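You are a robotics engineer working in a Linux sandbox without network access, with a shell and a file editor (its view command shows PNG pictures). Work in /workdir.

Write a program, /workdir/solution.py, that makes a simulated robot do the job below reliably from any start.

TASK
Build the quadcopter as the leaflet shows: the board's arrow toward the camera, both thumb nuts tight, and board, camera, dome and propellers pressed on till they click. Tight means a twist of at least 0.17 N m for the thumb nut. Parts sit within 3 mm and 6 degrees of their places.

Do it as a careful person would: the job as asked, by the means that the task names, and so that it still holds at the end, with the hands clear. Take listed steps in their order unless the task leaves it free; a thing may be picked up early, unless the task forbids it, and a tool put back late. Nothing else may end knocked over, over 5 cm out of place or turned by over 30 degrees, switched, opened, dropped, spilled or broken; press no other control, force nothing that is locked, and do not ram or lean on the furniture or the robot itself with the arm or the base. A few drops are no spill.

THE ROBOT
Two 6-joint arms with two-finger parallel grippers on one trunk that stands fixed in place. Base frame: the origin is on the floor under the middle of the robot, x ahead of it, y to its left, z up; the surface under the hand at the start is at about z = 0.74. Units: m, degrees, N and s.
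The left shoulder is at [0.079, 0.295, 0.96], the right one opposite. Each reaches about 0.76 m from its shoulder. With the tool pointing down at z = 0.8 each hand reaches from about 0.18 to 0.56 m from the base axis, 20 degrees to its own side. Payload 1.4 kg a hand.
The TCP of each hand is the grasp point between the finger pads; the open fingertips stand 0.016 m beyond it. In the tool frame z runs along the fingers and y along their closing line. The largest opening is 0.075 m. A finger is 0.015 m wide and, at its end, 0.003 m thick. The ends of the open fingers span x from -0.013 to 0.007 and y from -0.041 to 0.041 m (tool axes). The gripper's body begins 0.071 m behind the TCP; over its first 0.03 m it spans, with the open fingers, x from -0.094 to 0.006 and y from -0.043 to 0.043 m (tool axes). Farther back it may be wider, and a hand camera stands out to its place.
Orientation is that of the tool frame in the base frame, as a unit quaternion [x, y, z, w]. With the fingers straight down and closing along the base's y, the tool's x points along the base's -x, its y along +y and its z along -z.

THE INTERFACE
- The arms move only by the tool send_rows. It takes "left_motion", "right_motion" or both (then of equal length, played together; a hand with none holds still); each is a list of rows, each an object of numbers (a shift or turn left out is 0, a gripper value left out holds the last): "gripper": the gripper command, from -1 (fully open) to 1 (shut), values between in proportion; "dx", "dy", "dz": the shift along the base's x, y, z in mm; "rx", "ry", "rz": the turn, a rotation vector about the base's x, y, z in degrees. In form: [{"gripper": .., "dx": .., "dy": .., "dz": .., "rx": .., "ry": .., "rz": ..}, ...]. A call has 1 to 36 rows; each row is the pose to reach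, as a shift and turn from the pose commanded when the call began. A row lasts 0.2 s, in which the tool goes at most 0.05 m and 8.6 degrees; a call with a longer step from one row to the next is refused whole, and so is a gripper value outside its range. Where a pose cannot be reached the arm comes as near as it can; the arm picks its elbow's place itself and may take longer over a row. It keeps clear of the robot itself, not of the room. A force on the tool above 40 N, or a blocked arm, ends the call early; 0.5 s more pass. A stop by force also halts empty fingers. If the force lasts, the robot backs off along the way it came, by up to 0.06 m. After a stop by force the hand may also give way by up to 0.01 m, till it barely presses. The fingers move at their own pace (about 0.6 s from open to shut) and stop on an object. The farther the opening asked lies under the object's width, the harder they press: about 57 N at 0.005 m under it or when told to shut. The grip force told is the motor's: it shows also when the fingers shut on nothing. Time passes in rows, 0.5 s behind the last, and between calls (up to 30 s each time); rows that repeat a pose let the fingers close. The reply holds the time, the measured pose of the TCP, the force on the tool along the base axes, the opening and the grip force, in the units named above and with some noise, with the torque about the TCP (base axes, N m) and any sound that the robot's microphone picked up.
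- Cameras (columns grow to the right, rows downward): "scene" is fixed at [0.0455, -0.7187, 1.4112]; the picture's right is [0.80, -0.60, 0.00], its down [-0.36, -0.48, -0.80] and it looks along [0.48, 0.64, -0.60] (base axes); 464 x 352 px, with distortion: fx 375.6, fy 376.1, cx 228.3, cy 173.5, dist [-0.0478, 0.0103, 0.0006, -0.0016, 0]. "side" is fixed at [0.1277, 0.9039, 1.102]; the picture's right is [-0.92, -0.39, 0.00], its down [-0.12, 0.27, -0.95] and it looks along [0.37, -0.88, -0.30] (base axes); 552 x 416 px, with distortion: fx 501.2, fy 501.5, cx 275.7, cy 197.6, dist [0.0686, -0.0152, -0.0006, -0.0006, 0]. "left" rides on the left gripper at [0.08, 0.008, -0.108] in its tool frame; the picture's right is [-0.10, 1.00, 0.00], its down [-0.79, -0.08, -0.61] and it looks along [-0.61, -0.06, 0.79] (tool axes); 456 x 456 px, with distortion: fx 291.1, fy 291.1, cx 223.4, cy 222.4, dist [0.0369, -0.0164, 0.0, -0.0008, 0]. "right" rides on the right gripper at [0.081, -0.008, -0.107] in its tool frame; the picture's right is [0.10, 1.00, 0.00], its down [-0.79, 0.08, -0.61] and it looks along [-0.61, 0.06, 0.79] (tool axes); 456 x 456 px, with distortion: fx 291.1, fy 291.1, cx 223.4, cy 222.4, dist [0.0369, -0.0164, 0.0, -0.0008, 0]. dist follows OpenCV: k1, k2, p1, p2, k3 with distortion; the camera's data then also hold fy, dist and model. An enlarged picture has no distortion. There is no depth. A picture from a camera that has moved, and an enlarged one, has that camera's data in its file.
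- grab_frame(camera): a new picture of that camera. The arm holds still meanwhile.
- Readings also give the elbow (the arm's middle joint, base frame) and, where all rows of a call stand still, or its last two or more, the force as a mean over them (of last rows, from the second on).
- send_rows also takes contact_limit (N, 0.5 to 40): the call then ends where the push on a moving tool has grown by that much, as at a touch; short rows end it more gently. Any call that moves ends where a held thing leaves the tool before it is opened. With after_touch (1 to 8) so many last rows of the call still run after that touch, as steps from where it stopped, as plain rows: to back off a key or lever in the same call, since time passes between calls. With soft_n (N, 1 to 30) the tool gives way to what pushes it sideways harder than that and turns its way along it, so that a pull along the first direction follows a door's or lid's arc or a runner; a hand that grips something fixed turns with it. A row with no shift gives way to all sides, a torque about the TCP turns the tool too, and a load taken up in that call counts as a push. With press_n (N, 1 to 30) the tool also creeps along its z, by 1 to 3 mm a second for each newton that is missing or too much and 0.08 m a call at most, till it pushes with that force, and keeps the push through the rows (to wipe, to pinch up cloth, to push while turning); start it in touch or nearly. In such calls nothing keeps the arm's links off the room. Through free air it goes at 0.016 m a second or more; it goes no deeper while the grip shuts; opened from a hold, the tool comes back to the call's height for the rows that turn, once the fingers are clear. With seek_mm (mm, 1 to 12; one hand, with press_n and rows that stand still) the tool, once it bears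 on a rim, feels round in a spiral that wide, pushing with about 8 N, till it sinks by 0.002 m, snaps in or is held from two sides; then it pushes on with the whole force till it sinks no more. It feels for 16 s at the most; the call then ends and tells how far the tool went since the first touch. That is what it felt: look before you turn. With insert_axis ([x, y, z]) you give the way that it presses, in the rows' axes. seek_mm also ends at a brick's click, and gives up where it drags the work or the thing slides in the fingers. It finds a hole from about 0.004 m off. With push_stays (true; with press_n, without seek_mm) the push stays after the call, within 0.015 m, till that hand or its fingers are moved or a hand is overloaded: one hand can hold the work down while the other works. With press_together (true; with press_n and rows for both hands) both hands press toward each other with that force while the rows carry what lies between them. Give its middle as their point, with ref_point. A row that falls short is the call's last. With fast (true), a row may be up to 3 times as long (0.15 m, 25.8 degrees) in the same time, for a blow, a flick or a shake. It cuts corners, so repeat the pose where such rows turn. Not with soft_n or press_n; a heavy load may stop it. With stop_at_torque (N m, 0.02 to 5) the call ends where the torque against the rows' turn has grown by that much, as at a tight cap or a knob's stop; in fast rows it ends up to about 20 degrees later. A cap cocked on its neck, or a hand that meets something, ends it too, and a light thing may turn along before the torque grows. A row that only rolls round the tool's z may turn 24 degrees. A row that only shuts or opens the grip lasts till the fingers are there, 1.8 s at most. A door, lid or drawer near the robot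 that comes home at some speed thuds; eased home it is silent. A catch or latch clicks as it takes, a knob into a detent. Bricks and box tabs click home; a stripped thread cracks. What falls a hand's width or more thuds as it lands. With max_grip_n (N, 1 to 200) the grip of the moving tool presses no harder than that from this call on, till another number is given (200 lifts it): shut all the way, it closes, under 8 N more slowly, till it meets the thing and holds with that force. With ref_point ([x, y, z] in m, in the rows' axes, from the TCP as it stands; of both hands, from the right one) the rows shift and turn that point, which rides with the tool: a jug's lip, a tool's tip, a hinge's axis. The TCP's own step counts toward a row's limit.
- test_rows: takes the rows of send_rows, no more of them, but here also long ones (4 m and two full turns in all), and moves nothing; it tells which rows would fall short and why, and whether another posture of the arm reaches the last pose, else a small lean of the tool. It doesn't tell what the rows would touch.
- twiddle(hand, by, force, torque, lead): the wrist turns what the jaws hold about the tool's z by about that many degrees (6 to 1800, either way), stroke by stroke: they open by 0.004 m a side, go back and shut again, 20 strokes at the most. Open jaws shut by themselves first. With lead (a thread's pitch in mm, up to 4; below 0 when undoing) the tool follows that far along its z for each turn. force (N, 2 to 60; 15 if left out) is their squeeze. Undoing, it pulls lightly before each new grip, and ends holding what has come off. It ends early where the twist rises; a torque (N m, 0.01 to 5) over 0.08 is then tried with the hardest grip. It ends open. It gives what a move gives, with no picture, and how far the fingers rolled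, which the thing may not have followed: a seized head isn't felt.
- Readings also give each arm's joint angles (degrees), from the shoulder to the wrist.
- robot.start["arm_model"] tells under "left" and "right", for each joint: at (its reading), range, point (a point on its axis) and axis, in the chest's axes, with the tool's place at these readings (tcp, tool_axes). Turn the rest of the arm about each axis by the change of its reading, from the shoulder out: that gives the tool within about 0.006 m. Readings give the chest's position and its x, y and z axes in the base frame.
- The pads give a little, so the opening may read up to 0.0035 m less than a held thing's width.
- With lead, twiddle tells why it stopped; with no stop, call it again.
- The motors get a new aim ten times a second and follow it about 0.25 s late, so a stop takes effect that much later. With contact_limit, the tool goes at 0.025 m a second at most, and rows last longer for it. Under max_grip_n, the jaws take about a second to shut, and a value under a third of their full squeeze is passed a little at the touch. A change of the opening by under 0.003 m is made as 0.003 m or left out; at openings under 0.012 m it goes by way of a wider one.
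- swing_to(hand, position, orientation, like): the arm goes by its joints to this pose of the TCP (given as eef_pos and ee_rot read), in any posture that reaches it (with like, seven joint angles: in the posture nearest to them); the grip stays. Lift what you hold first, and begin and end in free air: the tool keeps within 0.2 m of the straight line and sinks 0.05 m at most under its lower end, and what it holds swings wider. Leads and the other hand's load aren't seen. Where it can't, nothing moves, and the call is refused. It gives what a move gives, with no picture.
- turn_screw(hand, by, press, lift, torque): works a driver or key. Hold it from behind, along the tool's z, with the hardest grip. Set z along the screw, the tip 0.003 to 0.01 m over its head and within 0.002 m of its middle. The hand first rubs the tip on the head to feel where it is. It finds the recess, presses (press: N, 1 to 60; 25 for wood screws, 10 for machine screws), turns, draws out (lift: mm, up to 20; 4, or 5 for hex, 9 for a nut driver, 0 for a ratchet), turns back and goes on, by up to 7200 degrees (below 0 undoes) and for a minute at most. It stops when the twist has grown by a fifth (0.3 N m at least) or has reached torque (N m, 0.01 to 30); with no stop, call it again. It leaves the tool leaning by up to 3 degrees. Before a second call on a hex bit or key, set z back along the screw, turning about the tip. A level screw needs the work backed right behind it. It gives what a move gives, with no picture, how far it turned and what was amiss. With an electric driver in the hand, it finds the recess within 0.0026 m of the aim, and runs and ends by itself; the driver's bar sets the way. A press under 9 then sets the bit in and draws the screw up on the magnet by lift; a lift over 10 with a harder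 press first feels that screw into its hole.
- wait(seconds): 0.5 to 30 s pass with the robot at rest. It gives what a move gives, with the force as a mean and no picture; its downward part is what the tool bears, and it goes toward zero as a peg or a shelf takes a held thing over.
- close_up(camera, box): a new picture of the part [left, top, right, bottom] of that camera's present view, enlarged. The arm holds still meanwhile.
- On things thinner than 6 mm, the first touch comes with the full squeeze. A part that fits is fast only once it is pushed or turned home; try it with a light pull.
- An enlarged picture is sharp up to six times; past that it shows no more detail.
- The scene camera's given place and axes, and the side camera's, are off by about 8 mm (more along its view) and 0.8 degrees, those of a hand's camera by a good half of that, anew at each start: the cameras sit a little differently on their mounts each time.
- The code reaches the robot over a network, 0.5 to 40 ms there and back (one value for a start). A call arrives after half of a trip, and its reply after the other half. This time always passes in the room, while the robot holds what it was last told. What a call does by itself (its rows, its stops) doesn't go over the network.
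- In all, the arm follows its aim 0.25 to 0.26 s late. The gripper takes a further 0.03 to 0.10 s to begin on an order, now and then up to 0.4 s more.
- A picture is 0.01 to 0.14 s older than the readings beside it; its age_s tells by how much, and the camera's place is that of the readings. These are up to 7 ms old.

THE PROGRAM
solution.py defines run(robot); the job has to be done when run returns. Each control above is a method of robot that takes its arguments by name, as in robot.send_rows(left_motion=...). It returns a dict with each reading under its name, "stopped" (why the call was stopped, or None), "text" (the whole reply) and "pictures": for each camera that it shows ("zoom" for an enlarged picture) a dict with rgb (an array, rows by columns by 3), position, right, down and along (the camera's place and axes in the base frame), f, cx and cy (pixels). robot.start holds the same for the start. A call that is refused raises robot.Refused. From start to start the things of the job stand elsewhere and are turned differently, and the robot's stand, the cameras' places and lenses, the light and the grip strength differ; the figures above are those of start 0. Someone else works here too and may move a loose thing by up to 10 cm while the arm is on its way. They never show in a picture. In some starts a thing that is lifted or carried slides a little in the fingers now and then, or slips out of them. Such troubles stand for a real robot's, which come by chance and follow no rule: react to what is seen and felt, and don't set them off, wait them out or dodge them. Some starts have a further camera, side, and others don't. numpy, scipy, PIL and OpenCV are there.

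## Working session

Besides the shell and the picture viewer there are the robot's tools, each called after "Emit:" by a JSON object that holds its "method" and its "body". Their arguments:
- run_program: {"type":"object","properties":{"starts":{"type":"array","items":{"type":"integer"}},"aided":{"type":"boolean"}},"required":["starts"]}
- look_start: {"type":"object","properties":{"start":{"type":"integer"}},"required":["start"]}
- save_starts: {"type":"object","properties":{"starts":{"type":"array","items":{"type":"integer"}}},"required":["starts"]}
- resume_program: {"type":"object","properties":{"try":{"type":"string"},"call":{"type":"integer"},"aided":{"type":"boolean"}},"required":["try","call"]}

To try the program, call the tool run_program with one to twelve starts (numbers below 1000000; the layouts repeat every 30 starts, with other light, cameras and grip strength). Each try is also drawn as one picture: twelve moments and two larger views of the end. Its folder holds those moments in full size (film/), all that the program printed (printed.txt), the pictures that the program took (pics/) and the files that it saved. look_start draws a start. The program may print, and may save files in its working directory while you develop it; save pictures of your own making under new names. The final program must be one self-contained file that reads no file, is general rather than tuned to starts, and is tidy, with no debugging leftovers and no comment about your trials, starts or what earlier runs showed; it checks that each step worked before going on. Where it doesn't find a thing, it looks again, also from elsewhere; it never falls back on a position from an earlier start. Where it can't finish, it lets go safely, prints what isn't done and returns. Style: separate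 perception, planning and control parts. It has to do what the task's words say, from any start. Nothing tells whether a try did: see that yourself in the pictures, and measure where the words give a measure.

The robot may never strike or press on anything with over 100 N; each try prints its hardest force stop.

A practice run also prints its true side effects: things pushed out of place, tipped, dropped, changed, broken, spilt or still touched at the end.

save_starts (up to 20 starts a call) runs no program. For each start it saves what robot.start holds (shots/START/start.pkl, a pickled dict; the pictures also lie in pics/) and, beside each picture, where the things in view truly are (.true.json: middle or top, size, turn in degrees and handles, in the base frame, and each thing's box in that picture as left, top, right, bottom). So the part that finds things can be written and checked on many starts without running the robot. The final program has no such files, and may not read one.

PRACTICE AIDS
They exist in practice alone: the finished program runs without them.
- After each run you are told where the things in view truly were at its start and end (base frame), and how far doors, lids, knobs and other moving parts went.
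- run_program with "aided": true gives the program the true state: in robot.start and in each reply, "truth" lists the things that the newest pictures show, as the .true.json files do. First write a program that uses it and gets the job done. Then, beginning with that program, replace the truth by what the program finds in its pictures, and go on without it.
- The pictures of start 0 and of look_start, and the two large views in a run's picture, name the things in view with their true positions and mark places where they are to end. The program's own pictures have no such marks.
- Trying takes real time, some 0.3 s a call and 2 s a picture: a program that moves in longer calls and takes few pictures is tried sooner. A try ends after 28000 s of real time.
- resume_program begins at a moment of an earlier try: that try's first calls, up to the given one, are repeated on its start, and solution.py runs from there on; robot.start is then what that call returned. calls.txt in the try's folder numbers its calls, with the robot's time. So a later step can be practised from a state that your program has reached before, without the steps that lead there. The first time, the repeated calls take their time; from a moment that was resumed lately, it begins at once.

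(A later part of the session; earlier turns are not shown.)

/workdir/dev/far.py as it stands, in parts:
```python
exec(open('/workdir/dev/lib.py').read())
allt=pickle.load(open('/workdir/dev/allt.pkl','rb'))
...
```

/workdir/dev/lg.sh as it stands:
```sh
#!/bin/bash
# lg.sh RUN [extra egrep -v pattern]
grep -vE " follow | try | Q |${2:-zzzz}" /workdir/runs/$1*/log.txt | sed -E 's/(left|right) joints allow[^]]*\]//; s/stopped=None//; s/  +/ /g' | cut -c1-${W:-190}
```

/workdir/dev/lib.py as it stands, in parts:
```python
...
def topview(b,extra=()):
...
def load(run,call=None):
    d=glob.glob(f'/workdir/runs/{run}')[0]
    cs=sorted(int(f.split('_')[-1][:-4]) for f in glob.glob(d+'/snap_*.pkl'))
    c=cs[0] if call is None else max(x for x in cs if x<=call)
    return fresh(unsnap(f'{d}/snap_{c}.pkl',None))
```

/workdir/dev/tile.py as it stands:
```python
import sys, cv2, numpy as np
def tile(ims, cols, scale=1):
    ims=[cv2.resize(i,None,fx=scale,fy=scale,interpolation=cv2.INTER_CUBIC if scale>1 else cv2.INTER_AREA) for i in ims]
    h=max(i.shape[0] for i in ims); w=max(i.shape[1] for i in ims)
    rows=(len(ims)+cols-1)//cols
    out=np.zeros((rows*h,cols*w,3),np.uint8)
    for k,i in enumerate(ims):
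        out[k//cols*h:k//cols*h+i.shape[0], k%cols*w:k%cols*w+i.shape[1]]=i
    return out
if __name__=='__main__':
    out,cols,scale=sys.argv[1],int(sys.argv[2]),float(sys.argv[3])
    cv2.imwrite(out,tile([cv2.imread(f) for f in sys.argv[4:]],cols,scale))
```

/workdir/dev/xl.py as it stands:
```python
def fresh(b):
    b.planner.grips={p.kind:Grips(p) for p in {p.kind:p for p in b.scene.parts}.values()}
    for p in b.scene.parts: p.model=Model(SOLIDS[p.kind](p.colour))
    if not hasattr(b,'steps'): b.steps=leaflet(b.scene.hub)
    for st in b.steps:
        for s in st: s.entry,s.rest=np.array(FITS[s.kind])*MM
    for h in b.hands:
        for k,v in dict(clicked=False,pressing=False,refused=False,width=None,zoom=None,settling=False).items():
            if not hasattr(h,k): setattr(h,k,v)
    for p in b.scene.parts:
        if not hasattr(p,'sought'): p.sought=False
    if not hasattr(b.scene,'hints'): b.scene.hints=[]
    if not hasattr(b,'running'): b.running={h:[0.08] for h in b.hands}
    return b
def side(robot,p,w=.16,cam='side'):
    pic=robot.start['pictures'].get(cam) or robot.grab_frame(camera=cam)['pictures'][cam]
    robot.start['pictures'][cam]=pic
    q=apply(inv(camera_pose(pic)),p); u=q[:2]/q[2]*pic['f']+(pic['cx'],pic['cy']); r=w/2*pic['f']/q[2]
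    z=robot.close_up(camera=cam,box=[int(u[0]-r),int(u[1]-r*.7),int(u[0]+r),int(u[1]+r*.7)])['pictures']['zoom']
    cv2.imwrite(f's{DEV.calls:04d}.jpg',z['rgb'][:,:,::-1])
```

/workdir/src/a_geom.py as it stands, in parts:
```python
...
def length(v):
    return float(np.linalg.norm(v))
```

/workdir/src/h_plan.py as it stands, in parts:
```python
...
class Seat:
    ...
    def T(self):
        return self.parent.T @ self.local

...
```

Emit:
{"method": "run_program", "body": {"starts": [62,64,66,67,68,75,80,83,84,86]}}

```text
start 62: the program ran to its end; ended at 75 s after 57 calls; force stops 0; side effects: none; picture: runs/035_start62/film.png
truly, at the start (base frame, m): quadcopter hub middle [0.361, 0.173, 0.773], turned -72.0 degrees; motor arm middle [0.359, -0.213, 0.765], turned 0.0 degrees; rotor guard middle [0.585, -0.192, 0.754], turned -90.0 degrees; motor arm middle [0.357, 0.314, 0.765], turned 17.0 degrees; rotor guard middle [0.605, 0.209, 0.754], turned 61.0 degrees; motor arm middle [0.52, 0.059, 0.765], turned 134.0 degrees; rotor guard middle [0.596, 0.359, 0.754], turned 101.0 degrees; motor arm middle [0.323, -0.337, 0.765], turned -21.0 degrees; rotor guard middle [0.718, -0.258, 0.754], turned -157.0 degrees; top plate middle [0.499, -0.079, 0.748], turned -21.0 degrees; flight battery middle [0.642, -0.072, 0.755], turned -178.0 degrees; kit propeller middle [0.459, -0.339, 0.748], turned 20.0 degrees; kit propeller middle [0.414, 0.38, 0.748], turned 4.0 degrees; kit propeller middle [0.439, 0.431, 0.748], turned 0.0 degrees; kit propeller middle [0.55, -0.318, 0.748], turned 82.0 degrees; control board middle [0.304, 0.427, 0.745], turned -86.0 degrees
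truly, at the end (base frame, m): quadcopter hub middle [0.361, 0.173, 0.773], turned -72.0 degrees; motor arm middle [0.359, -0.213, 0.765], turned 0.0 degrees; rotor guard middle [0.585, -0.192, 0.754], turned -90.0 degrees; motor arm middle [0.357, 0.314, 0.765], turned 17.0 degrees; rotor guard middle [0.605, 0.209, 0.754], turned 61.0 degrees; motor arm middle [0.52, 0.059, 0.765], turned 134.0 degrees; rotor guard middle [0.596, 0.359, 0.754], turned 101.0 degrees; motor arm middle [0.323, -0.337, 0.765], turned -21.0 degrees; rotor guard middle [0.718, -0.258, 0.754], turned -157.0 degrees; top plate middle [0.499, -0.079, 0.748], turned -21.0 degrees; flight battery middle [0.642, -0.072, 0.755], turned -178.0 degrees; kit propeller middle [0.459, -0.339, 0.748], turned 20.0 degrees; kit propeller middle [0.414, 0.38, 0.748], turned 4.0 degrees; kit propeller middle [0.439, 0.431, 0.748], turned 0.0 degrees; kit propeller middle [0.55, -0.318, 0.748], turned 82.0 degrees; control board middle [0.304, 0.427, 0.745], turned -86.0 degrees
calls 57 unseen []

start 64: the program ran to its end; ended at 101 s after 73 calls; force stops 0; side effects: none; picture: runs/035_start64/film.png
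truly, at the start (base frame, m): quadcopter hub middle [0.484, 0.092, 0.773], turned -91.0 degrees; motor arm middle [0.356, -0.156, 0.765], turned -66.0 degrees; rotor guard middle [0.626, -0.115, 0.754], turned -83.0 degrees; motor arm middle [0.366, 0.393, 0.765], turned 95.0 degrees; rotor guard middle [0.616, 0.289, 0.754], turned 7.0 degrees; motor arm middle [0.485, 0.35, 0.765], turned 91.0 degrees; rotor guard middle [0.589, 0.429, 0.754], turned 87.0 degrees; motor arm middle [0.461, -0.166, 0.765], turned -89.0 degrees; rotor guard middle [0.683, -0.257, 0.754], turned -97.0 degrees; top plate middle [0.49, -0.05, 0.748], turned 0.0 degrees; flight battery middle [0.498, 0.224, 0.755], turned 27.0 degrees; kit propeller middle [0.333, -0.282, 0.748], turned 122.0 degrees; kit propeller middle [0.365, 0.258, 0.748], turned -89.0 degrees; kit propeller middle [0.465, 0.474, 0.748], turned -6.0 degrees; kit propeller middle [0.529, -0.234, 0.748], turned 116.0 degrees; control board middle [0.424, 0.252, 0.745], turned -78.0 degrees
truly, at the end (base frame, m): quadcopter hub middle [0.484, 0.092, 0.773], turned -91.0 degrees; motor arm middle [0.356, -0.156, 0.765], turned -66.0 degrees; rotor guard middle [0.626, -0.115, 0.754], turned -83.0 degrees; motor arm middle [0.366, 0.393, 0.765], turned 95.0 degrees; rotor guard middle [0.616, 0.289, 0.754], turned 7.0 degrees; motor arm middle [0.485, 0.35, 0.765], turned 91.0 degrees; rotor guard middle [0.589, 0.429, 0.754], turned 87.0 degrees; motor arm middle [0.461, -0.166, 0.765], turned -89.0 degrees; rotor guard middle [0.683, -0.257, 0.754], turned -97.0 degrees; top plate middle [0.49, -0.05, 0.748], turned 0.0 degrees; flight battery middle [0.498, 0.224, 0.755], turned 27.0 degrees; kit propeller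 middle [0.333, -0.282, 0.748], turned 122.0 degrees; kit propeller middle [0.365, 0.258, 0.748], turned -89.0 degrees; kit propeller middle [0.465, 0.474, 0.748], turned -6.0 degrees; kit propeller middle [0.529, -0.234, 0.748], turned 116.0 degrees; control board middle [0.424, 0.252, 0.745], turned -78.0 degrees
calls 73 unseen []

start 66: the program ran to its end; ended at 88 s after 59 calls; force stops 0; side effects: none; picture: runs/035_start66/film.png
truly, at the start (base frame, m): quadcopter hub middle [0.477, -0.106, 0.773], turned -90.0 degrees; motor arm middle [0.32, -0.229, 0.765], turned -109.0 degrees; rotor guard middle [0.629, -0.321, 0.754], turned 166.0 degrees; motor arm middle [0.32, 0.235, 0.765], turned 3.0 degrees; rotor guard middle [0.632, 0.088, 0.754], turned 96.0 degrees; motor arm middle [0.429, 0.139, 0.765], turned 93.0 degrees; rotor guard middle [0.651, 0.242, 0.754], turned -4.0 degrees; motor arm middle [0.485, -0.363, 0.765], turned -89.0 degrees; rotor guard middle [0.733, -0.5, 0.754], turned 149.0 degrees; top plate middle [0.479, -0.238, 0.748], turned -2.0 degrees; flight battery middle [0.468, 0.023, 0.755], turned -110.0 degrees; kit propeller middle [0.359, -0.459, 0.748], turned 14.0 degrees; kit propeller middle [0.34, 0.093, 0.748], turned 136.0 degrees; kit propeller middle [0.488, 0.266, 0.748], turned 16.0 degrees; kit propeller middle [0.326, -0.346, 0.748], turned -30.0 degrees; control board middle [0.662, -0.114, 0.745], turned 158.0 degrees
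truly, at the end (base frame, m): quadcopter hub middle [0.477, -0.106, 0.773], turned -90.0 degrees; motor arm middle [0.32, -0.229, 0.765], turned -109.0 degrees; rotor guard middle [0.629, -0.321, 0.754], turned 166.0 degrees; motor arm middle [0.32, 0.235, 0.765], turned 3.0 degrees; rotor guard middle [0.632, 0.088, 0.754], turned 96.0 degrees; motor arm middle [0.429, 0.139, 0.765], turned 93.0 degrees; rotor guard middle [0.651, 0.242, 0.754], turned -4.0 degrees; motor arm middle [0.485, -0.363, 0.765], turned -89.0 degrees; rotor guard middle [0.733, -0.5, 0.754], turned 149.0 degrees; top plate middle [0.479, -0.238, 0.748], turned -2.0 degrees; flight battery middle [0.468, 0.023, 0.755], turned -110.0 degrees; kit propeller middle [0.359, -0.459, 0.748], turned 14.0 degrees; kit propeller middle [0.34, 0.093, 0.748], turned 136.0 degrees; kit propeller middle [0.488, 0.266, 0.748], turned 16.0 degrees; kit propeller middle [0.326, -0.346, 0.748], turned -30.0 degrees; control board middle [0.662, -0.114, 0.745], turned 158.0 degrees
calls 59 unseen []

start 67: the program ran to its end; ended at 81 s after 60 calls; force stops 0; side effects: none; picture: runs/035_start67/film.png
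truly, at the start (base frame, m): quadcopter hub middle [0.516, 0.001, 0.773], turned -3.0 degrees; motor arm middle [0.344, -0.304, 0.765], turned 28.0 degrees; rotor guard middle [0.584, -0.249, 0.754], turned -88.0 degrees; motor arm middle [0.4, 0.151, 0.765], turned 104.0 degrees; rotor guard middle [0.618, 0.225, 0.754], turned 93.0 degrees; motor arm middle [0.479, 0.231, 0.765], turned 94.0 degrees; rotor guard middle [0.599, 0.338, 0.754], turned 89.0 degrees; motor arm middle [0.468, -0.265, 0.765], turned -85.0 degrees; rotor guard middle [0.542, -0.411, 0.754], turned 69.0 degrees; top plate middle [0.501, -0.148, 0.748], turned 0.0 degrees; flight battery middle [0.665, 0.088, 0.755], turned -172.0 degrees; kit propeller middle [0.355, -0.39, 0.748], turned 160.0 degrees; kit propeller middle [0.365, 0.301, 0.748], turned -156.0 degrees; kit propeller middle [0.468, 0.357, 0.748], turned -3.0 degrees; kit propeller middle [0.769, -0.384, 0.748], turned -99.0 degrees; control board middle [0.372, 0.055, 0.745], turned 71.0 degrees
truly, at the end (base frame, m): quadcopter hub middle [0.516, 0.001, 0.773], turned -3.0 degrees; motor arm middle [0.344, -0.304, 0.765], turned 28.0 degrees; rotor guard middle [0.584, -0.249, 0.754], turned -88.0 degrees; motor arm middle [0.4, 0.151, 0.765], turned 104.0 degrees; rotor guard middle [0.618, 0.225, 0.754], turned 93.0 degrees; motor arm middle [0.479, 0.231, 0.765], turned 94.0 degrees; rotor guard middle [0.599, 0.338, 0.754], turned 89.0 degrees; motor arm middle [0.468, -0.265, 0.765], turned -85.0 degrees; rotor guard middle [0.542, -0.411, 0.754], turned 69.0 degrees; top plate middle [0.501, -0.148, 0.748], turned 0.0 degrees; flight battery middle [0.665, 0.088, 0.755], turned -172.0 degrees; kit propeller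 middle [0.355, -0.39, 0.748], turned 160.0 degrees; kit propeller middle [0.365, 0.301, 0.748], turned -156.0 degrees; kit propeller middle [0.468, 0.357, 0.748], turned -3.0 degrees; kit propeller middle [0.769, -0.384, 0.748], turned -99.0 degrees; control board middle [0.372, 0.055, 0.745], turned 71.0 degrees
calls 60 unseen []

start 68: the program ran to its end; ended at 88 s after 69 calls; force stops 0; side effects: none; picture: runs/035_start68/film.png
truly, at the start (base frame, m): quadcopter hub middle [0.49, 0.254, 0.773], turned -99.0 degrees; motor arm middle [0.293, 0.083, 0.765], turned 84.0 degrees; rotor guard middle [0.585, 0.008, 0.754], turned -90.0 degrees; motor arm middle [0.336, 0.21, 0.765], turned -173.0 degrees; rotor guard middle [0.555, 0.47, 0.754], turned 96.0 degrees; motor arm middle [0.416, 0.542, 0.765], turned -102.0 degrees; rotor guard middle [0.57, 0.591, 0.754], turned 85.0 degrees; motor arm middle [0.443, -0.041, 0.765], turned 76.0 degrees; rotor guard middle [0.604, -0.121, 0.754], turned 5.0 degrees; top plate middle [0.457, 0.098, 0.748], turned 2.0 degrees; flight battery middle [0.612, 0.202, 0.755], turned -2.0 degrees; kit propeller middle [0.327, -0.101, 0.748], turned 177.0 degrees; kit propeller middle [0.338, 0.411, 0.748], turned -24.0 degrees; kit propeller middle [0.388, 0.634, 0.748], turned -6.0 degrees; kit propeller middle [0.484, -0.147, 0.748], turned 27.0 degrees; control board middle [0.424, 0.399, 0.745], turned -6.0 degrees
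truly, at the end (base frame, m): quadcopter hub middle [0.49, 0.254, 0.773], turned -99.0 degrees; motor arm middle [0.293, 0.083, 0.765], turned 84.0 degrees; rotor guard middle [0.585, 0.008, 0.754], turned -90.0 degrees; motor arm middle [0.336, 0.21, 0.765], turned -173.0 degrees; rotor guard middle [0.555, 0.47, 0.754], turned 96.0 degrees; motor arm middle [0.416, 0.542, 0.765], turned -102.0 degrees; rotor guard middle [0.57, 0.591, 0.754], turned 85.0 degrees; motor arm middle [0.443, -0.041, 0.765], turned 76.0 degrees; rotor guard middle [0.604, -0.121, 0.754], turned 5.0 degrees; top plate middle [0.457, 0.098, 0.748], turned 2.0 degrees; flight battery middle [0.612, 0.202, 0.755], turned -2.0 degrees; kit propeller middle [0.327, -0.101, 0.748], turned 177.0 degrees; kit propeller middle [0.338, 0.411, 0.748], turned -24.0 degrees; kit propeller middle [0.388, 0.634, 0.748], turned -6.0 degrees; kit propeller middle [0.484, -0.147, 0.748], turned 27.0 degrees; control board middle [0.424, 0.399, 0.745], turned -6.0 degrees
calls 69 unseen []

start 75: the program ran to its end; ended at 100 s after 66 calls; force stops 0; side effects: none; picture: runs/035_start75/film.png
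truly, at the start (base frame, m): quadcopter hub middle [0.54, -0.061, 0.773], turned 77.0 degrees; motor arm middle [0.351, -0.306, 0.765], turned 115.0 degrees; rotor guard middle [0.585, -0.292, 0.754], turned -90.0 degrees; motor arm middle [0.367, 0.088, 0.765], turned 162.0 degrees; rotor guard middle [0.574, 0.165, 0.754], turned 2.0 degrees; motor arm middle [0.484, 0.213, 0.765], turned 91.0 degrees; rotor guard middle [0.58, 0.291, 0.754], turned 90.0 degrees; motor arm middle [0.443, -0.328, 0.765], turned -85.0 degrees; rotor guard middle [0.773, -0.375, 0.754], turned -158.0 degrees; top plate middle [0.49, -0.2, 0.748], turned 0.0 degrees; flight battery middle [0.525, 0.064, 0.755], turned -84.0 degrees; kit propeller middle [0.421, -0.431, 0.748], turned -1.0 degrees; kit propeller middle [0.333, 0.23, 0.748], turned -171.0 degrees; kit propeller middle [0.418, 0.311, 0.748], turned -9.0 degrees; kit propeller middle [0.327, -0.179, 0.748], turned -57.0 degrees; control board middle [0.31, -0.058, 0.745], turned -109.0 degrees
truly, at the end (base frame, m): quadcopter hub middle [0.54, -0.061, 0.773], turned 77.0 degrees; motor arm middle [0.351, -0.306, 0.765], turned 115.0 degrees; rotor guard middle [0.585, -0.292, 0.754], turned -90.0 degrees; motor arm middle [0.367, 0.088, 0.765], turned 162.0 degrees; rotor guard middle [0.574, 0.165, 0.754], turned 2.0 degrees; motor arm middle [0.484, 0.213, 0.765], turned 91.0 degrees; rotor guard middle [0.58, 0.291, 0.754], turned 90.0 degrees; motor arm middle [0.443, -0.328, 0.765], turned -85.0 degrees; rotor guard middle [0.773, -0.375, 0.754], turned -158.0 degrees; top plate middle [0.49, -0.2, 0.748], turned 0.0 degrees; flight battery middle [0.525, 0.064, 0.755], turned -84.0 degrees; kit propeller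 middle [0.421, -0.431, 0.748], turned -1.0 degrees; kit propeller middle [0.333, 0.23, 0.748], turned -171.0 degrees; kit propeller middle [0.418, 0.311, 0.748], turned -9.0 degrees; kit propeller middle [0.327, -0.179, 0.748], turned -57.0 degrees; control board middle [0.31, -0.058, 0.745], turned -109.0 degrees
calls 66 unseen []

start 80: the program ran to its end; ended at 89 s after 70 calls; force stops 0; side effects: none; picture: runs/035_start80/film.png
truly, at the start (base frame, m): quadcopter hub middle [0.481, -0.005, 0.773], turned -81.0 degrees; motor arm middle [0.376, -0.275, 0.765], turned -91.0 degrees; rotor guard middle [0.603, -0.202, 0.754], turned -108.0 degrees; motor arm middle [0.406, 0.201, 0.765], turned -108.0 degrees; rotor guard middle [0.59, 0.215, 0.754], turned 86.0 degrees; motor arm middle [0.3, 0.259, 0.765], turned 95.0 degrees; rotor guard middle [0.55, 0.35, 0.754], turned 80.0 degrees; motor arm middle [0.462, -0.29, 0.765], turned -66.0 degrees; rotor guard middle [0.714, -0.379, 0.754], turned 24.0 degrees; top plate middle [0.465, -0.16, 0.748], turned -2.0 degrees; flight battery middle [0.616, 0.094, 0.755], turned -170.0 degrees; kit propeller middle [0.363, -0.398, 0.748], turned -110.0 degrees; kit propeller middle [0.49, 0.226, 0.748], turned 106.0 degrees; kit propeller middle [0.419, 0.358, 0.748], turned 168.0 degrees; kit propeller middle [0.481, -0.399, 0.748], turned -34.0 degrees; control board middle [0.3, -0.077, 0.745], turned -101.0 degrees
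truly, at the end (base frame, m): quadcopter hub middle [0.481, -0.005, 0.773], turned -81.0 degrees; motor arm middle [0.376, -0.275, 0.765], turned -91.0 degrees; rotor guard middle [0.603, -0.202, 0.754], turned -108.0 degrees; motor arm middle [0.406, 0.201, 0.765], turned -108.0 degrees; rotor guard middle [0.59, 0.215, 0.754], turned 86.0 degrees; motor arm middle [0.3, 0.259, 0.765], turned 95.0 degrees; rotor guard middle [0.55, 0.35, 0.754], turned 80.0 degrees; motor arm middle [0.462, -0.29, 0.765], turned -66.0 degrees; rotor guard middle [0.714, -0.379, 0.754], turned 24.0 degrees; top plate middle [0.465, -0.16, 0.748], turned -2.0 degrees; flight battery middle [0.616, 0.094, 0.755], turned -170.0 degrees; kit propeller middle [0.363, -0.398, 0.748], turned -110.0 degrees; kit propeller middle [0.49, 0.226, 0.748], turned 106.0 degrees; kit propeller middle [0.419, 0.358, 0.748], turned 168.0 degrees; kit propeller middle [0.481, -0.399, 0.748], turned -34.0 degrees; control board middle [0.3, -0.077, 0.745], turned -101.0 degrees
calls 70 unseen []

start 83: the program crashed; ended at 69 s after 46 calls; force stops 0; side effects: none; picture: runs/035_start83/film.png
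truly, at the start (base frame, m): quadcopter hub middle [0.538, -0.114, 0.773], turned -92.0 degrees; motor arm middle [0.374, -0.159, 0.765], turned -59.0 degrees; rotor guard middle [0.691, -0.298, 0.754], turned -171.0 degrees; motor arm middle [0.538, 0.119, 0.765], turned -97.0 degrees; rotor guard middle [0.645, 0.093, 0.754], turned -22.0 degrees; motor arm middle [0.37, 0.265, 0.765], turned -10.0 degrees; rotor guard middle [0.672, 0.233, 0.754], turned 97.0 degrees; motor arm middle [0.56, -0.419, 0.765], turned -124.0 degrees; rotor guard middle [0.705, -0.447, 0.754], turned -157.0 degrees; top plate middle [0.547, -0.285, 0.748], turned 0.0 degrees; flight battery middle [0.675, -0.034, 0.755], turned -141.0 degrees; kit propeller middle [0.422, -0.372, 0.748], turned -48.0 degrees; kit propeller middle [0.542, 0.223, 0.748], turned -14.0 degrees; kit propeller middle [0.51, 0.286, 0.748], turned -2.0 degrees; kit propeller middle [0.412, -0.482, 0.748], turned 144.0 degrees; control board middle [0.412, 0.131, 0.745], turned -162.0 degrees
truly, at the end (base frame, m): quadcopter hub middle [0.538, -0.114, 0.773], turned -92.0 degrees; motor arm middle [0.374, -0.159, 0.765], turned -59.0 degrees; rotor guard middle [0.691, -0.298, 0.754], turned -171.0 degrees; motor arm middle [0.538, 0.119, 0.765], turned -97.0 degrees; rotor guard middle [0.645, 0.093, 0.754], turned -22.0 degrees; motor arm middle [0.37, 0.265, 0.765], turned -10.0 degrees; rotor guard middle [0.672, 0.233, 0.754], turned 97.0 degrees; motor arm middle [0.56, -0.419, 0.765], turned -124.0 degrees; rotor guard middle [0.705, -0.447, 0.754], turned -157.0 degrees; top plate middle [0.547, -0.285, 0.748], turned 0.0 degrees; flight battery middle [0.675, -0.034, 0.755], turned -141.0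 degrees; kit propeller middle [0.422, -0.372, 0.748], turned -48.0 degrees; kit propeller middle [0.542, 0.223, 0.748], turned -14.0 degrees; kit propeller middle [0.51, 0.286, 0.748], turned -2.0 degrees; kit propeller middle [0.412, -0.482, 0.748], turned 144.0 degrees; control board middle [0.412, 0.131, 0.745], turned -162.0 degrees
Traceback (most recent call last):
  File "solution.py", line 2222, in run
    b=Builder(Spy(robot)); b.survey(); checkpoint(b)
                           ~~~~~~~~^^
  File "solution.py", line 1756, in survey
    self.look_from(hand, station(hand, index))
    ~~~~~~~~~~~~~~^^^^^^^^^^^^^^^^^^^^^^^^^^^^
  File "solution.py", line 1744, in look_from
    self.travel(hand, T, WIDE)
    ~~~~~~~~~~~^^^^^^^^^^^^^^^
  File "solution.py", line 1736, in travel
    raise Setback(f'the {hand.name} hand was stopped on its way')
<run_path>.Setback: the right hand was stopped on its way

start 84: the program ran to its end; ended at 78 s after 69 calls; force stops 0; side effects: none; picture: runs/035_start84/film.png
truly, at the start (base frame, m): quadcopter hub middle [0.456, 0.058, 0.773], turned -89.0 degrees; motor arm middle [0.253, -0.18, 0.765], turned -85.0 degrees; rotor guard middle [0.578, -0.185, 0.754], turned -94.0 degrees; motor arm middle [0.262, 0.27, 0.765], turned 109.0 degrees; rotor guard middle [0.551, 0.263, 0.754], turned 87.0 degrees; motor arm middle [0.374, 0.315, 0.765], turned 167.0 degrees; rotor guard middle [0.551, 0.386, 0.754], turned 97.0 degrees; motor arm middle [0.427, -0.23, 0.765], turned -93.0 degrees; rotor guard middle [0.73, -0.318, 0.754], turned 151.0 degrees; top plate middle [0.44, -0.1, 0.748], turned 0.0 degrees; flight battery middle [0.596, 0.152, 0.755], turned -119.0 degrees; kit propeller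 middle [0.334, -0.272, 0.748], turned -11.0 degrees; kit propeller middle [0.273, 0.106, 0.748], turned -29.0 degrees; kit propeller middle [0.31, 0.403, 0.748], turned -18.0 degrees; kit propeller middle [0.422, -0.366, 0.748], turned 0.0 degrees; control board middle [0.276, 0.008, 0.745], turned -15.0 degrees
truly, at the end (base frame, m): quadcopter hub middle [0.456, 0.058, 0.773], turned -89.0 degrees; motor arm middle [0.253, -0.18, 0.765], turned -85.0 degrees; rotor guard middle [0.578, -0.185, 0.754], turned -94.0 degrees; motor arm middle [0.262, 0.27, 0.765], turned 109.0 degrees; rotor guard middle [0.551, 0.263, 0.754], turned 87.0 degrees; motor arm middle [0.374, 0.315, 0.765], turned 167.0 degrees; rotor guard middle [0.551, 0.386, 0.754], turned 97.0 degrees; motor arm middle [0.427, -0.23, 0.765], turned -93.0 degrees; rotor guard middle [0.73, -0.318, 0.754], turned 151.0 degrees; top plate middle [0.44, -0.1, 0.748], turned 0.0 degrees; flight battery middle [0.596, 0.152, 0.755], turned -119.0 degrees; kit propeller middle [0.334, -0.272, 0.748], turned -11.0 degrees; kit propeller middle [0.273, 0.106, 0.748], turned -29.0 degrees; kit propeller middle [0.31, 0.403, 0.748], turned -18.0 degrees; kit propeller middle [0.422, -0.366, 0.748], turned 0.0 degrees; control board middle [0.276, 0.008, 0.745], turned -15.0 degrees
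calls 69 unseen []

start 86: the program ran to its end; ended at 83 s after 61 calls; force stops 0; side effects: none; picture: runs/035_start86/film.png
truly, at the start (base frame, m): quadcopter hub middle [0.507, -0.07, 0.773], turned -92.0 degrees; motor arm middle [0.44, -0.336, 0.765], turned -125.0 degrees; rotor guard middle [0.57, -0.294, 0.754], turned -89.0 degrees; motor arm middle [0.319, 0.231, 0.765], turned 94.0 degrees; rotor guard middle [0.565, 0.137, 0.754], turned -176.0 degrees; motor arm middle [0.463, 0.2, 0.765], turned 76.0 degrees; rotor guard middle [0.58, 0.284, 0.754], turned 163.0 degrees; motor arm middle [0.314, -0.19, 0.765], turned -34.0 degrees; rotor guard middle [0.8, -0.303, 0.754], turned -176.0 degrees; top plate middle [0.49, -0.2, 0.748], turned 0.0 degrees; flight battery middle [0.446, 0.067, 0.755], turned -157.0 degrees; kit propeller middle [0.343, -0.329, 0.748], turned -102.0 degrees; kit propeller middle [0.37, 0.209, 0.748], turned -89.0 degrees; kit propeller middle [0.443, 0.303, 0.748], turned -9.0 degrees; kit propeller middle [0.336, -0.441, 0.748], turned -157.0 degrees; control board middle [0.35, 0.025, 0.745], turned 160.0 degrees
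truly, at the end (base frame, m): quadcopter hub middle [0.507, -0.07, 0.773], turned -92.0 degrees; motor arm middle [0.44, -0.336, 0.765], turned -125.0 degrees; rotor guard middle [0.57, -0.294, 0.754], turned -89.0 degrees; motor arm middle [0.319, 0.231, 0.765], turned 94.0 degrees; rotor guard middle [0.565, 0.137, 0.754], turned -176.0 degrees; motor arm middle [0.463, 0.2, 0.765], turned 76.0 degrees; rotor guard middle [0.58, 0.284, 0.754], turned 163.0 degrees; motor arm middle [0.314, -0.19, 0.765], turned -34.0 degrees; rotor guard middle [0.8, -0.303, 0.754], turned -176.0 degrees; top plate middle [0.49, -0.2, 0.748], turned 0.0 degrees; flight battery middle [0.446, 0.067, 0.755], turned -157.0 degrees; kit propeller middle [0.343, -0.329, 0.748], turned -102.0 degrees; kit propeller middle [0.37, 0.209, 0.748], turned -89.0 degrees; kit propeller middle [0.443, 0.303, 0.748], turned -9.0 degrees; kit propeller middle [0.336, -0.441, 0.748], turned -157.0 degrees; control board middle [0.35, 0.025, 0.745], turned 160.0 degrees
calls 61 unseen []
```

```bash
cd /workdir; W=420 dev/lg.sh 035_start83 "confirm|moved" | tail -5; grep " Q " runs/035_start83/log.txt | tail -3; export OMP_NUM_THREADS=1 OPENBLAS_NUM_THREADS=1; python3 - <<'E'
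exec(open('/workdir/dev/lib.py').read())
ims=[]
for s in (62,64,66,67,68,75,80,84,86):
    b=load(f'035_start{s}'); im=topview(b); cv2.putText(im,str(s),(10,40),0,1.4,(255,255,255),2); ims.append(im)
    print(s,[(p.kind,np.round(p.T[:2,3],2).tolist(),round(min(length((p.T[:3,3]-h.linkage.foot)[:2]) for h in b.hands),3)) for p in b.scene.parts if p.kind in('camera','nut','dome')])
cv2.imwrite('v/a.png',tile(ims,3,0.45))
E
```

```text
44 61s rows right 5 {} F [-1.1, -0.1, 0.1] M [-0.04, 0.06, -0.03] w 0.07
45 61s LOST red arm
45 61s LOST teal battery
45 61s LOST yellow guard
46 69s rows right 9 {} stopped=stopped in row 9 (right hand): the arm was blocked; the commanded pose is now the measured one stops so far=1 stopped in row 9 (right hand)=the arm was blocked; the commanded pose is now the measured one F [-4.9, -3.4, -2.9] M [0.05, -0.07, 0.04] w 0.07
38 56s Q right True True False 19.105 37.612 61.991 71.820 0.568 4.065 18.771 36.275 64.194 71.098 0.511 3.756 1.000 1.000 -1.000 -1.000 1.000 1.000 0.034 0.058 -0.060 0.038 0.018 0.024 0.172 0.302 0.110 0.124 0.188 0.236
41 58s Q right True True False 19.105 37.612 61.991 71.820 0.568 4.065 18.819 37.223 62.836 71.597 0.384 3.815 1.000 1.000 -1.000 1.000 0.662 1.000 0.084 0.118 -0.120 0.098 0.026 0.071 0.206 0.342 0.150 0.084 0.194 0.267
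44 61s Q right True True False 21.784 65.018 17.682 76.348 -1.367 -0.831 22.047 64.060 21.075 76.308 -1.574 -0.839 1.000 1.000 -1.000 1.000 -1.000 -1.000 0.127 0.176 -0.180 0.132 0.054 0.108 0.234 0.380 0.190 0.107 0.206 0.292
62 [('camera', [0.36, -0.04], 0.392), ('nut', [0.3, -0.06], 0.341), ('nut', [0.45, -0.2], 0.402), ('dome', [0.65, 0.02], 0.653)]
64 [('camera', [0.63, 0.1], 0.602), ('nut', [0.36, 0.16], 0.329), ('nut', [0.31, 0.09], 0.322), ('dome', [0.36, 0.05], 0.391)]
66 [('camera', [0.61, -0.18], 0.565), ('nut', [0.32, -0.05], 0.359), ('nut', [0.46, -0.51], 0.448), ('dome', [0.49, 0.2], 0.443)]
67 [('camera', [0.3, 0.08], 0.326), ('nut', [0.29, -0.11], 0.303), ('nut', [0.4, -0.09], 0.397), ('dome', [0.74, 0.18], 0.691)]
68 [('camera', [0.62, 0.37], 0.564), ('nut', [0.62, 0.11], 0.587), ('nut', [0.36, -0.01], 0.421), ('dome', [0.53, 0.38], 0.48)]
75 [('camera', [0.41, -0.08], 0.412), ('nut', [0.41, -0.02], 0.451), ('nut', [0.53, -0.42], 0.483), ('dome', [0.63, 0.07], 0.617)]
80 [('camera', [0.5, 0.14], 0.469), ('nut', [0.31, 0.15], 0.289), ('nut', [0.31, 0.07], 0.335), ('dome', [0.6, -0.05], 0.6)]
84 [('camera', [0.33, 0.02], 0.39), ('nut', [0.58, -0.05], 0.573), ('nut', [0.31, -0.32], 0.255), ('dome', [0.65, 0.3], 0.592)]
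86 [('camera', [0.28, 0.02], 0.357), ('nut', [0.54, 0.05], 0.544), ('nut', [0.36, -0.06], 0.386), ('dome', [0.63, -0.14], 0.595)]
```

View /workdir/v/a.png

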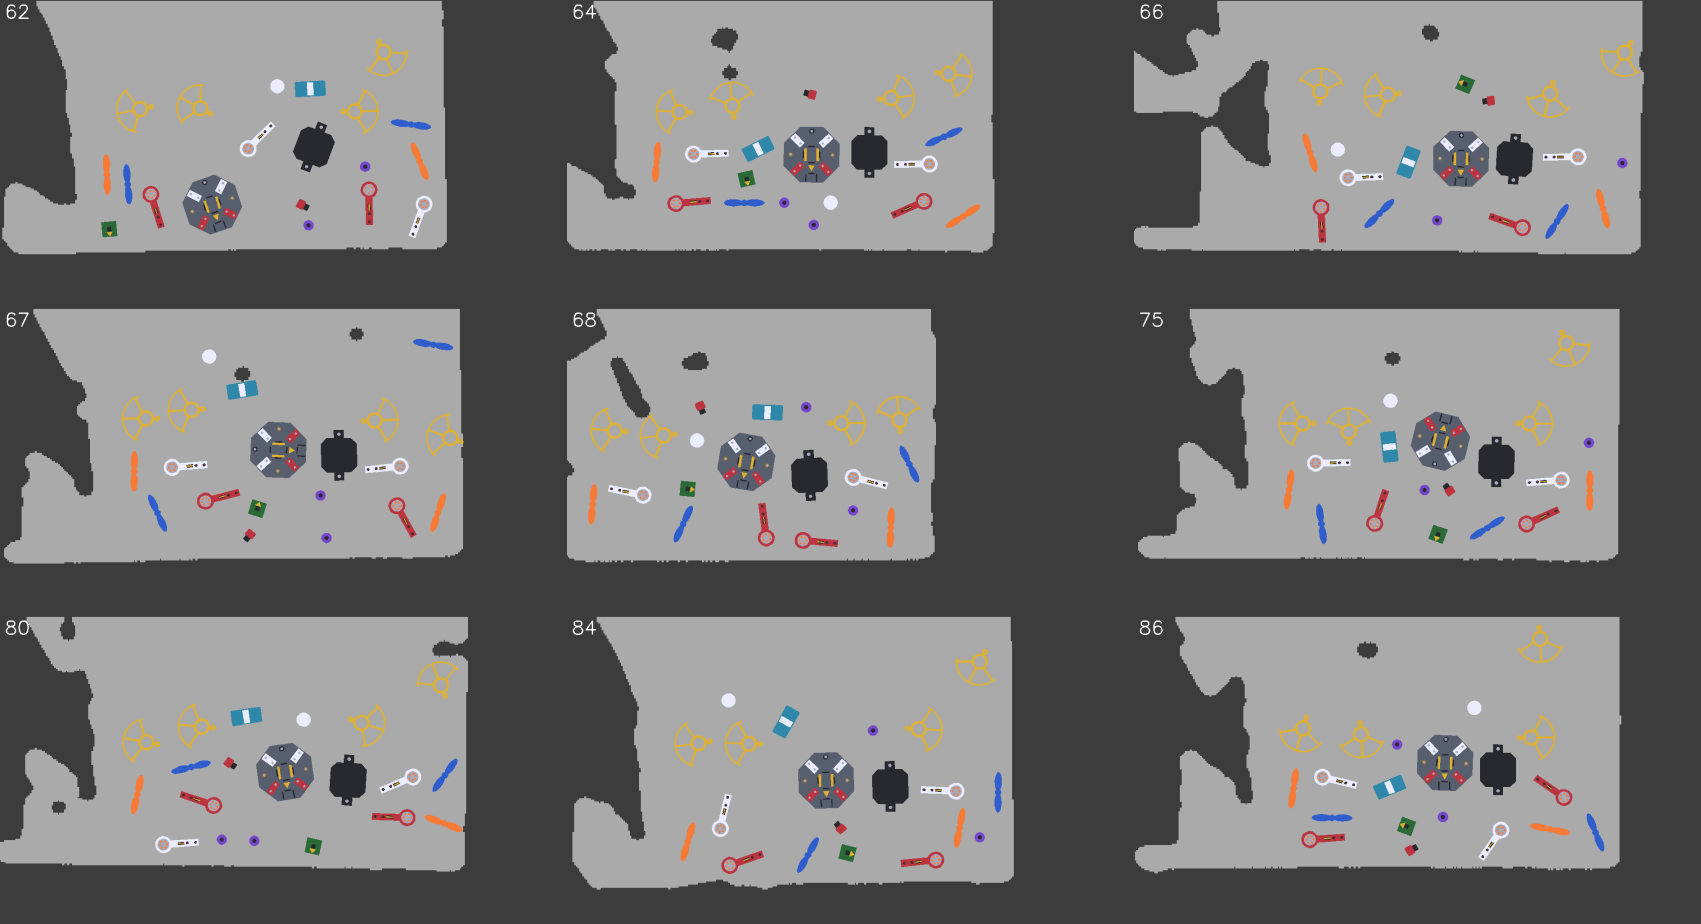

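```bash
cd /workdir; wc -l src/* dev/*
```

```text
      110 src/a_geom.py
      172 src/b_solid.py
      120 src/c_parts.py
      178 src/d_fit.py
      124 src/e_kin.py
      110 src/f_belief.py
      304 src/g_scene.py
      385 src/h_plan.py
      151 src/i_hand.py
      469 src/j_job.py
        8 src/k_run.py
      428 dev/allt.pkl
       92 dev/ba.pkl
       63 dev/ba.py
       28 dev/base.py
       18 dev/camsz.py
       10 dev/ed.py
       43 dev/ex1.py
       22 dev/ex2.py
        2 dev/ex3.py
       23 dev/far.py
       73 dev/fing.py
        0 dev/fp.json
       27 dev/fr.py
       10 dev/full.sh
       49 dev/hooks.py
       21 dev/kinerr.py
       33 dev/kinerr2.py
       33 dev/lay.py
       24 dev/lay2.py
        3 dev/lg.sh
       32 dev/lib.py
        8 dev/mk.sh
        4 dev/mounts.pkl
       16 dev/ov.py
       19 dev/ov2.py
        0 dev/par.json
       94 dev/pm.py
       17 dev/rect.py
       16 dev/rep.py
       10 dev/res.sh
        5 dev/scene5.py
        5 dev/setp.py
        9 dev/showlog.py
    37264 dev/snap_s0.pkl
    36811 dev/snap_s13.pkl
    32732 dev/snap_s15.pkl
    52914 dev/snap_s2.pkl
    40476 dev/snap_s22.pkl
    37446 dev/snap_s26.pkl
    30772 dev/snap_s6.pkl
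    46666 dev/snap_s7.pkl
    45281 dev/snap_s9.pkl
       19 dev/t1.py
       16 dev/t2.py
       13 dev/t3.py
       25 dev/t4.py
       49 dev/t5.py
       21 dev/t6.py
        7 dev/t7.py
       14 dev/t8.py
        8 dev/t9.py
       12 dev/tile.py
      201 dev/tries.pkl
        5 dev/x1.py
        3 dev/x2.py
       19 dev/x_survey.py
       20 dev/xl.py
   364162 total
```

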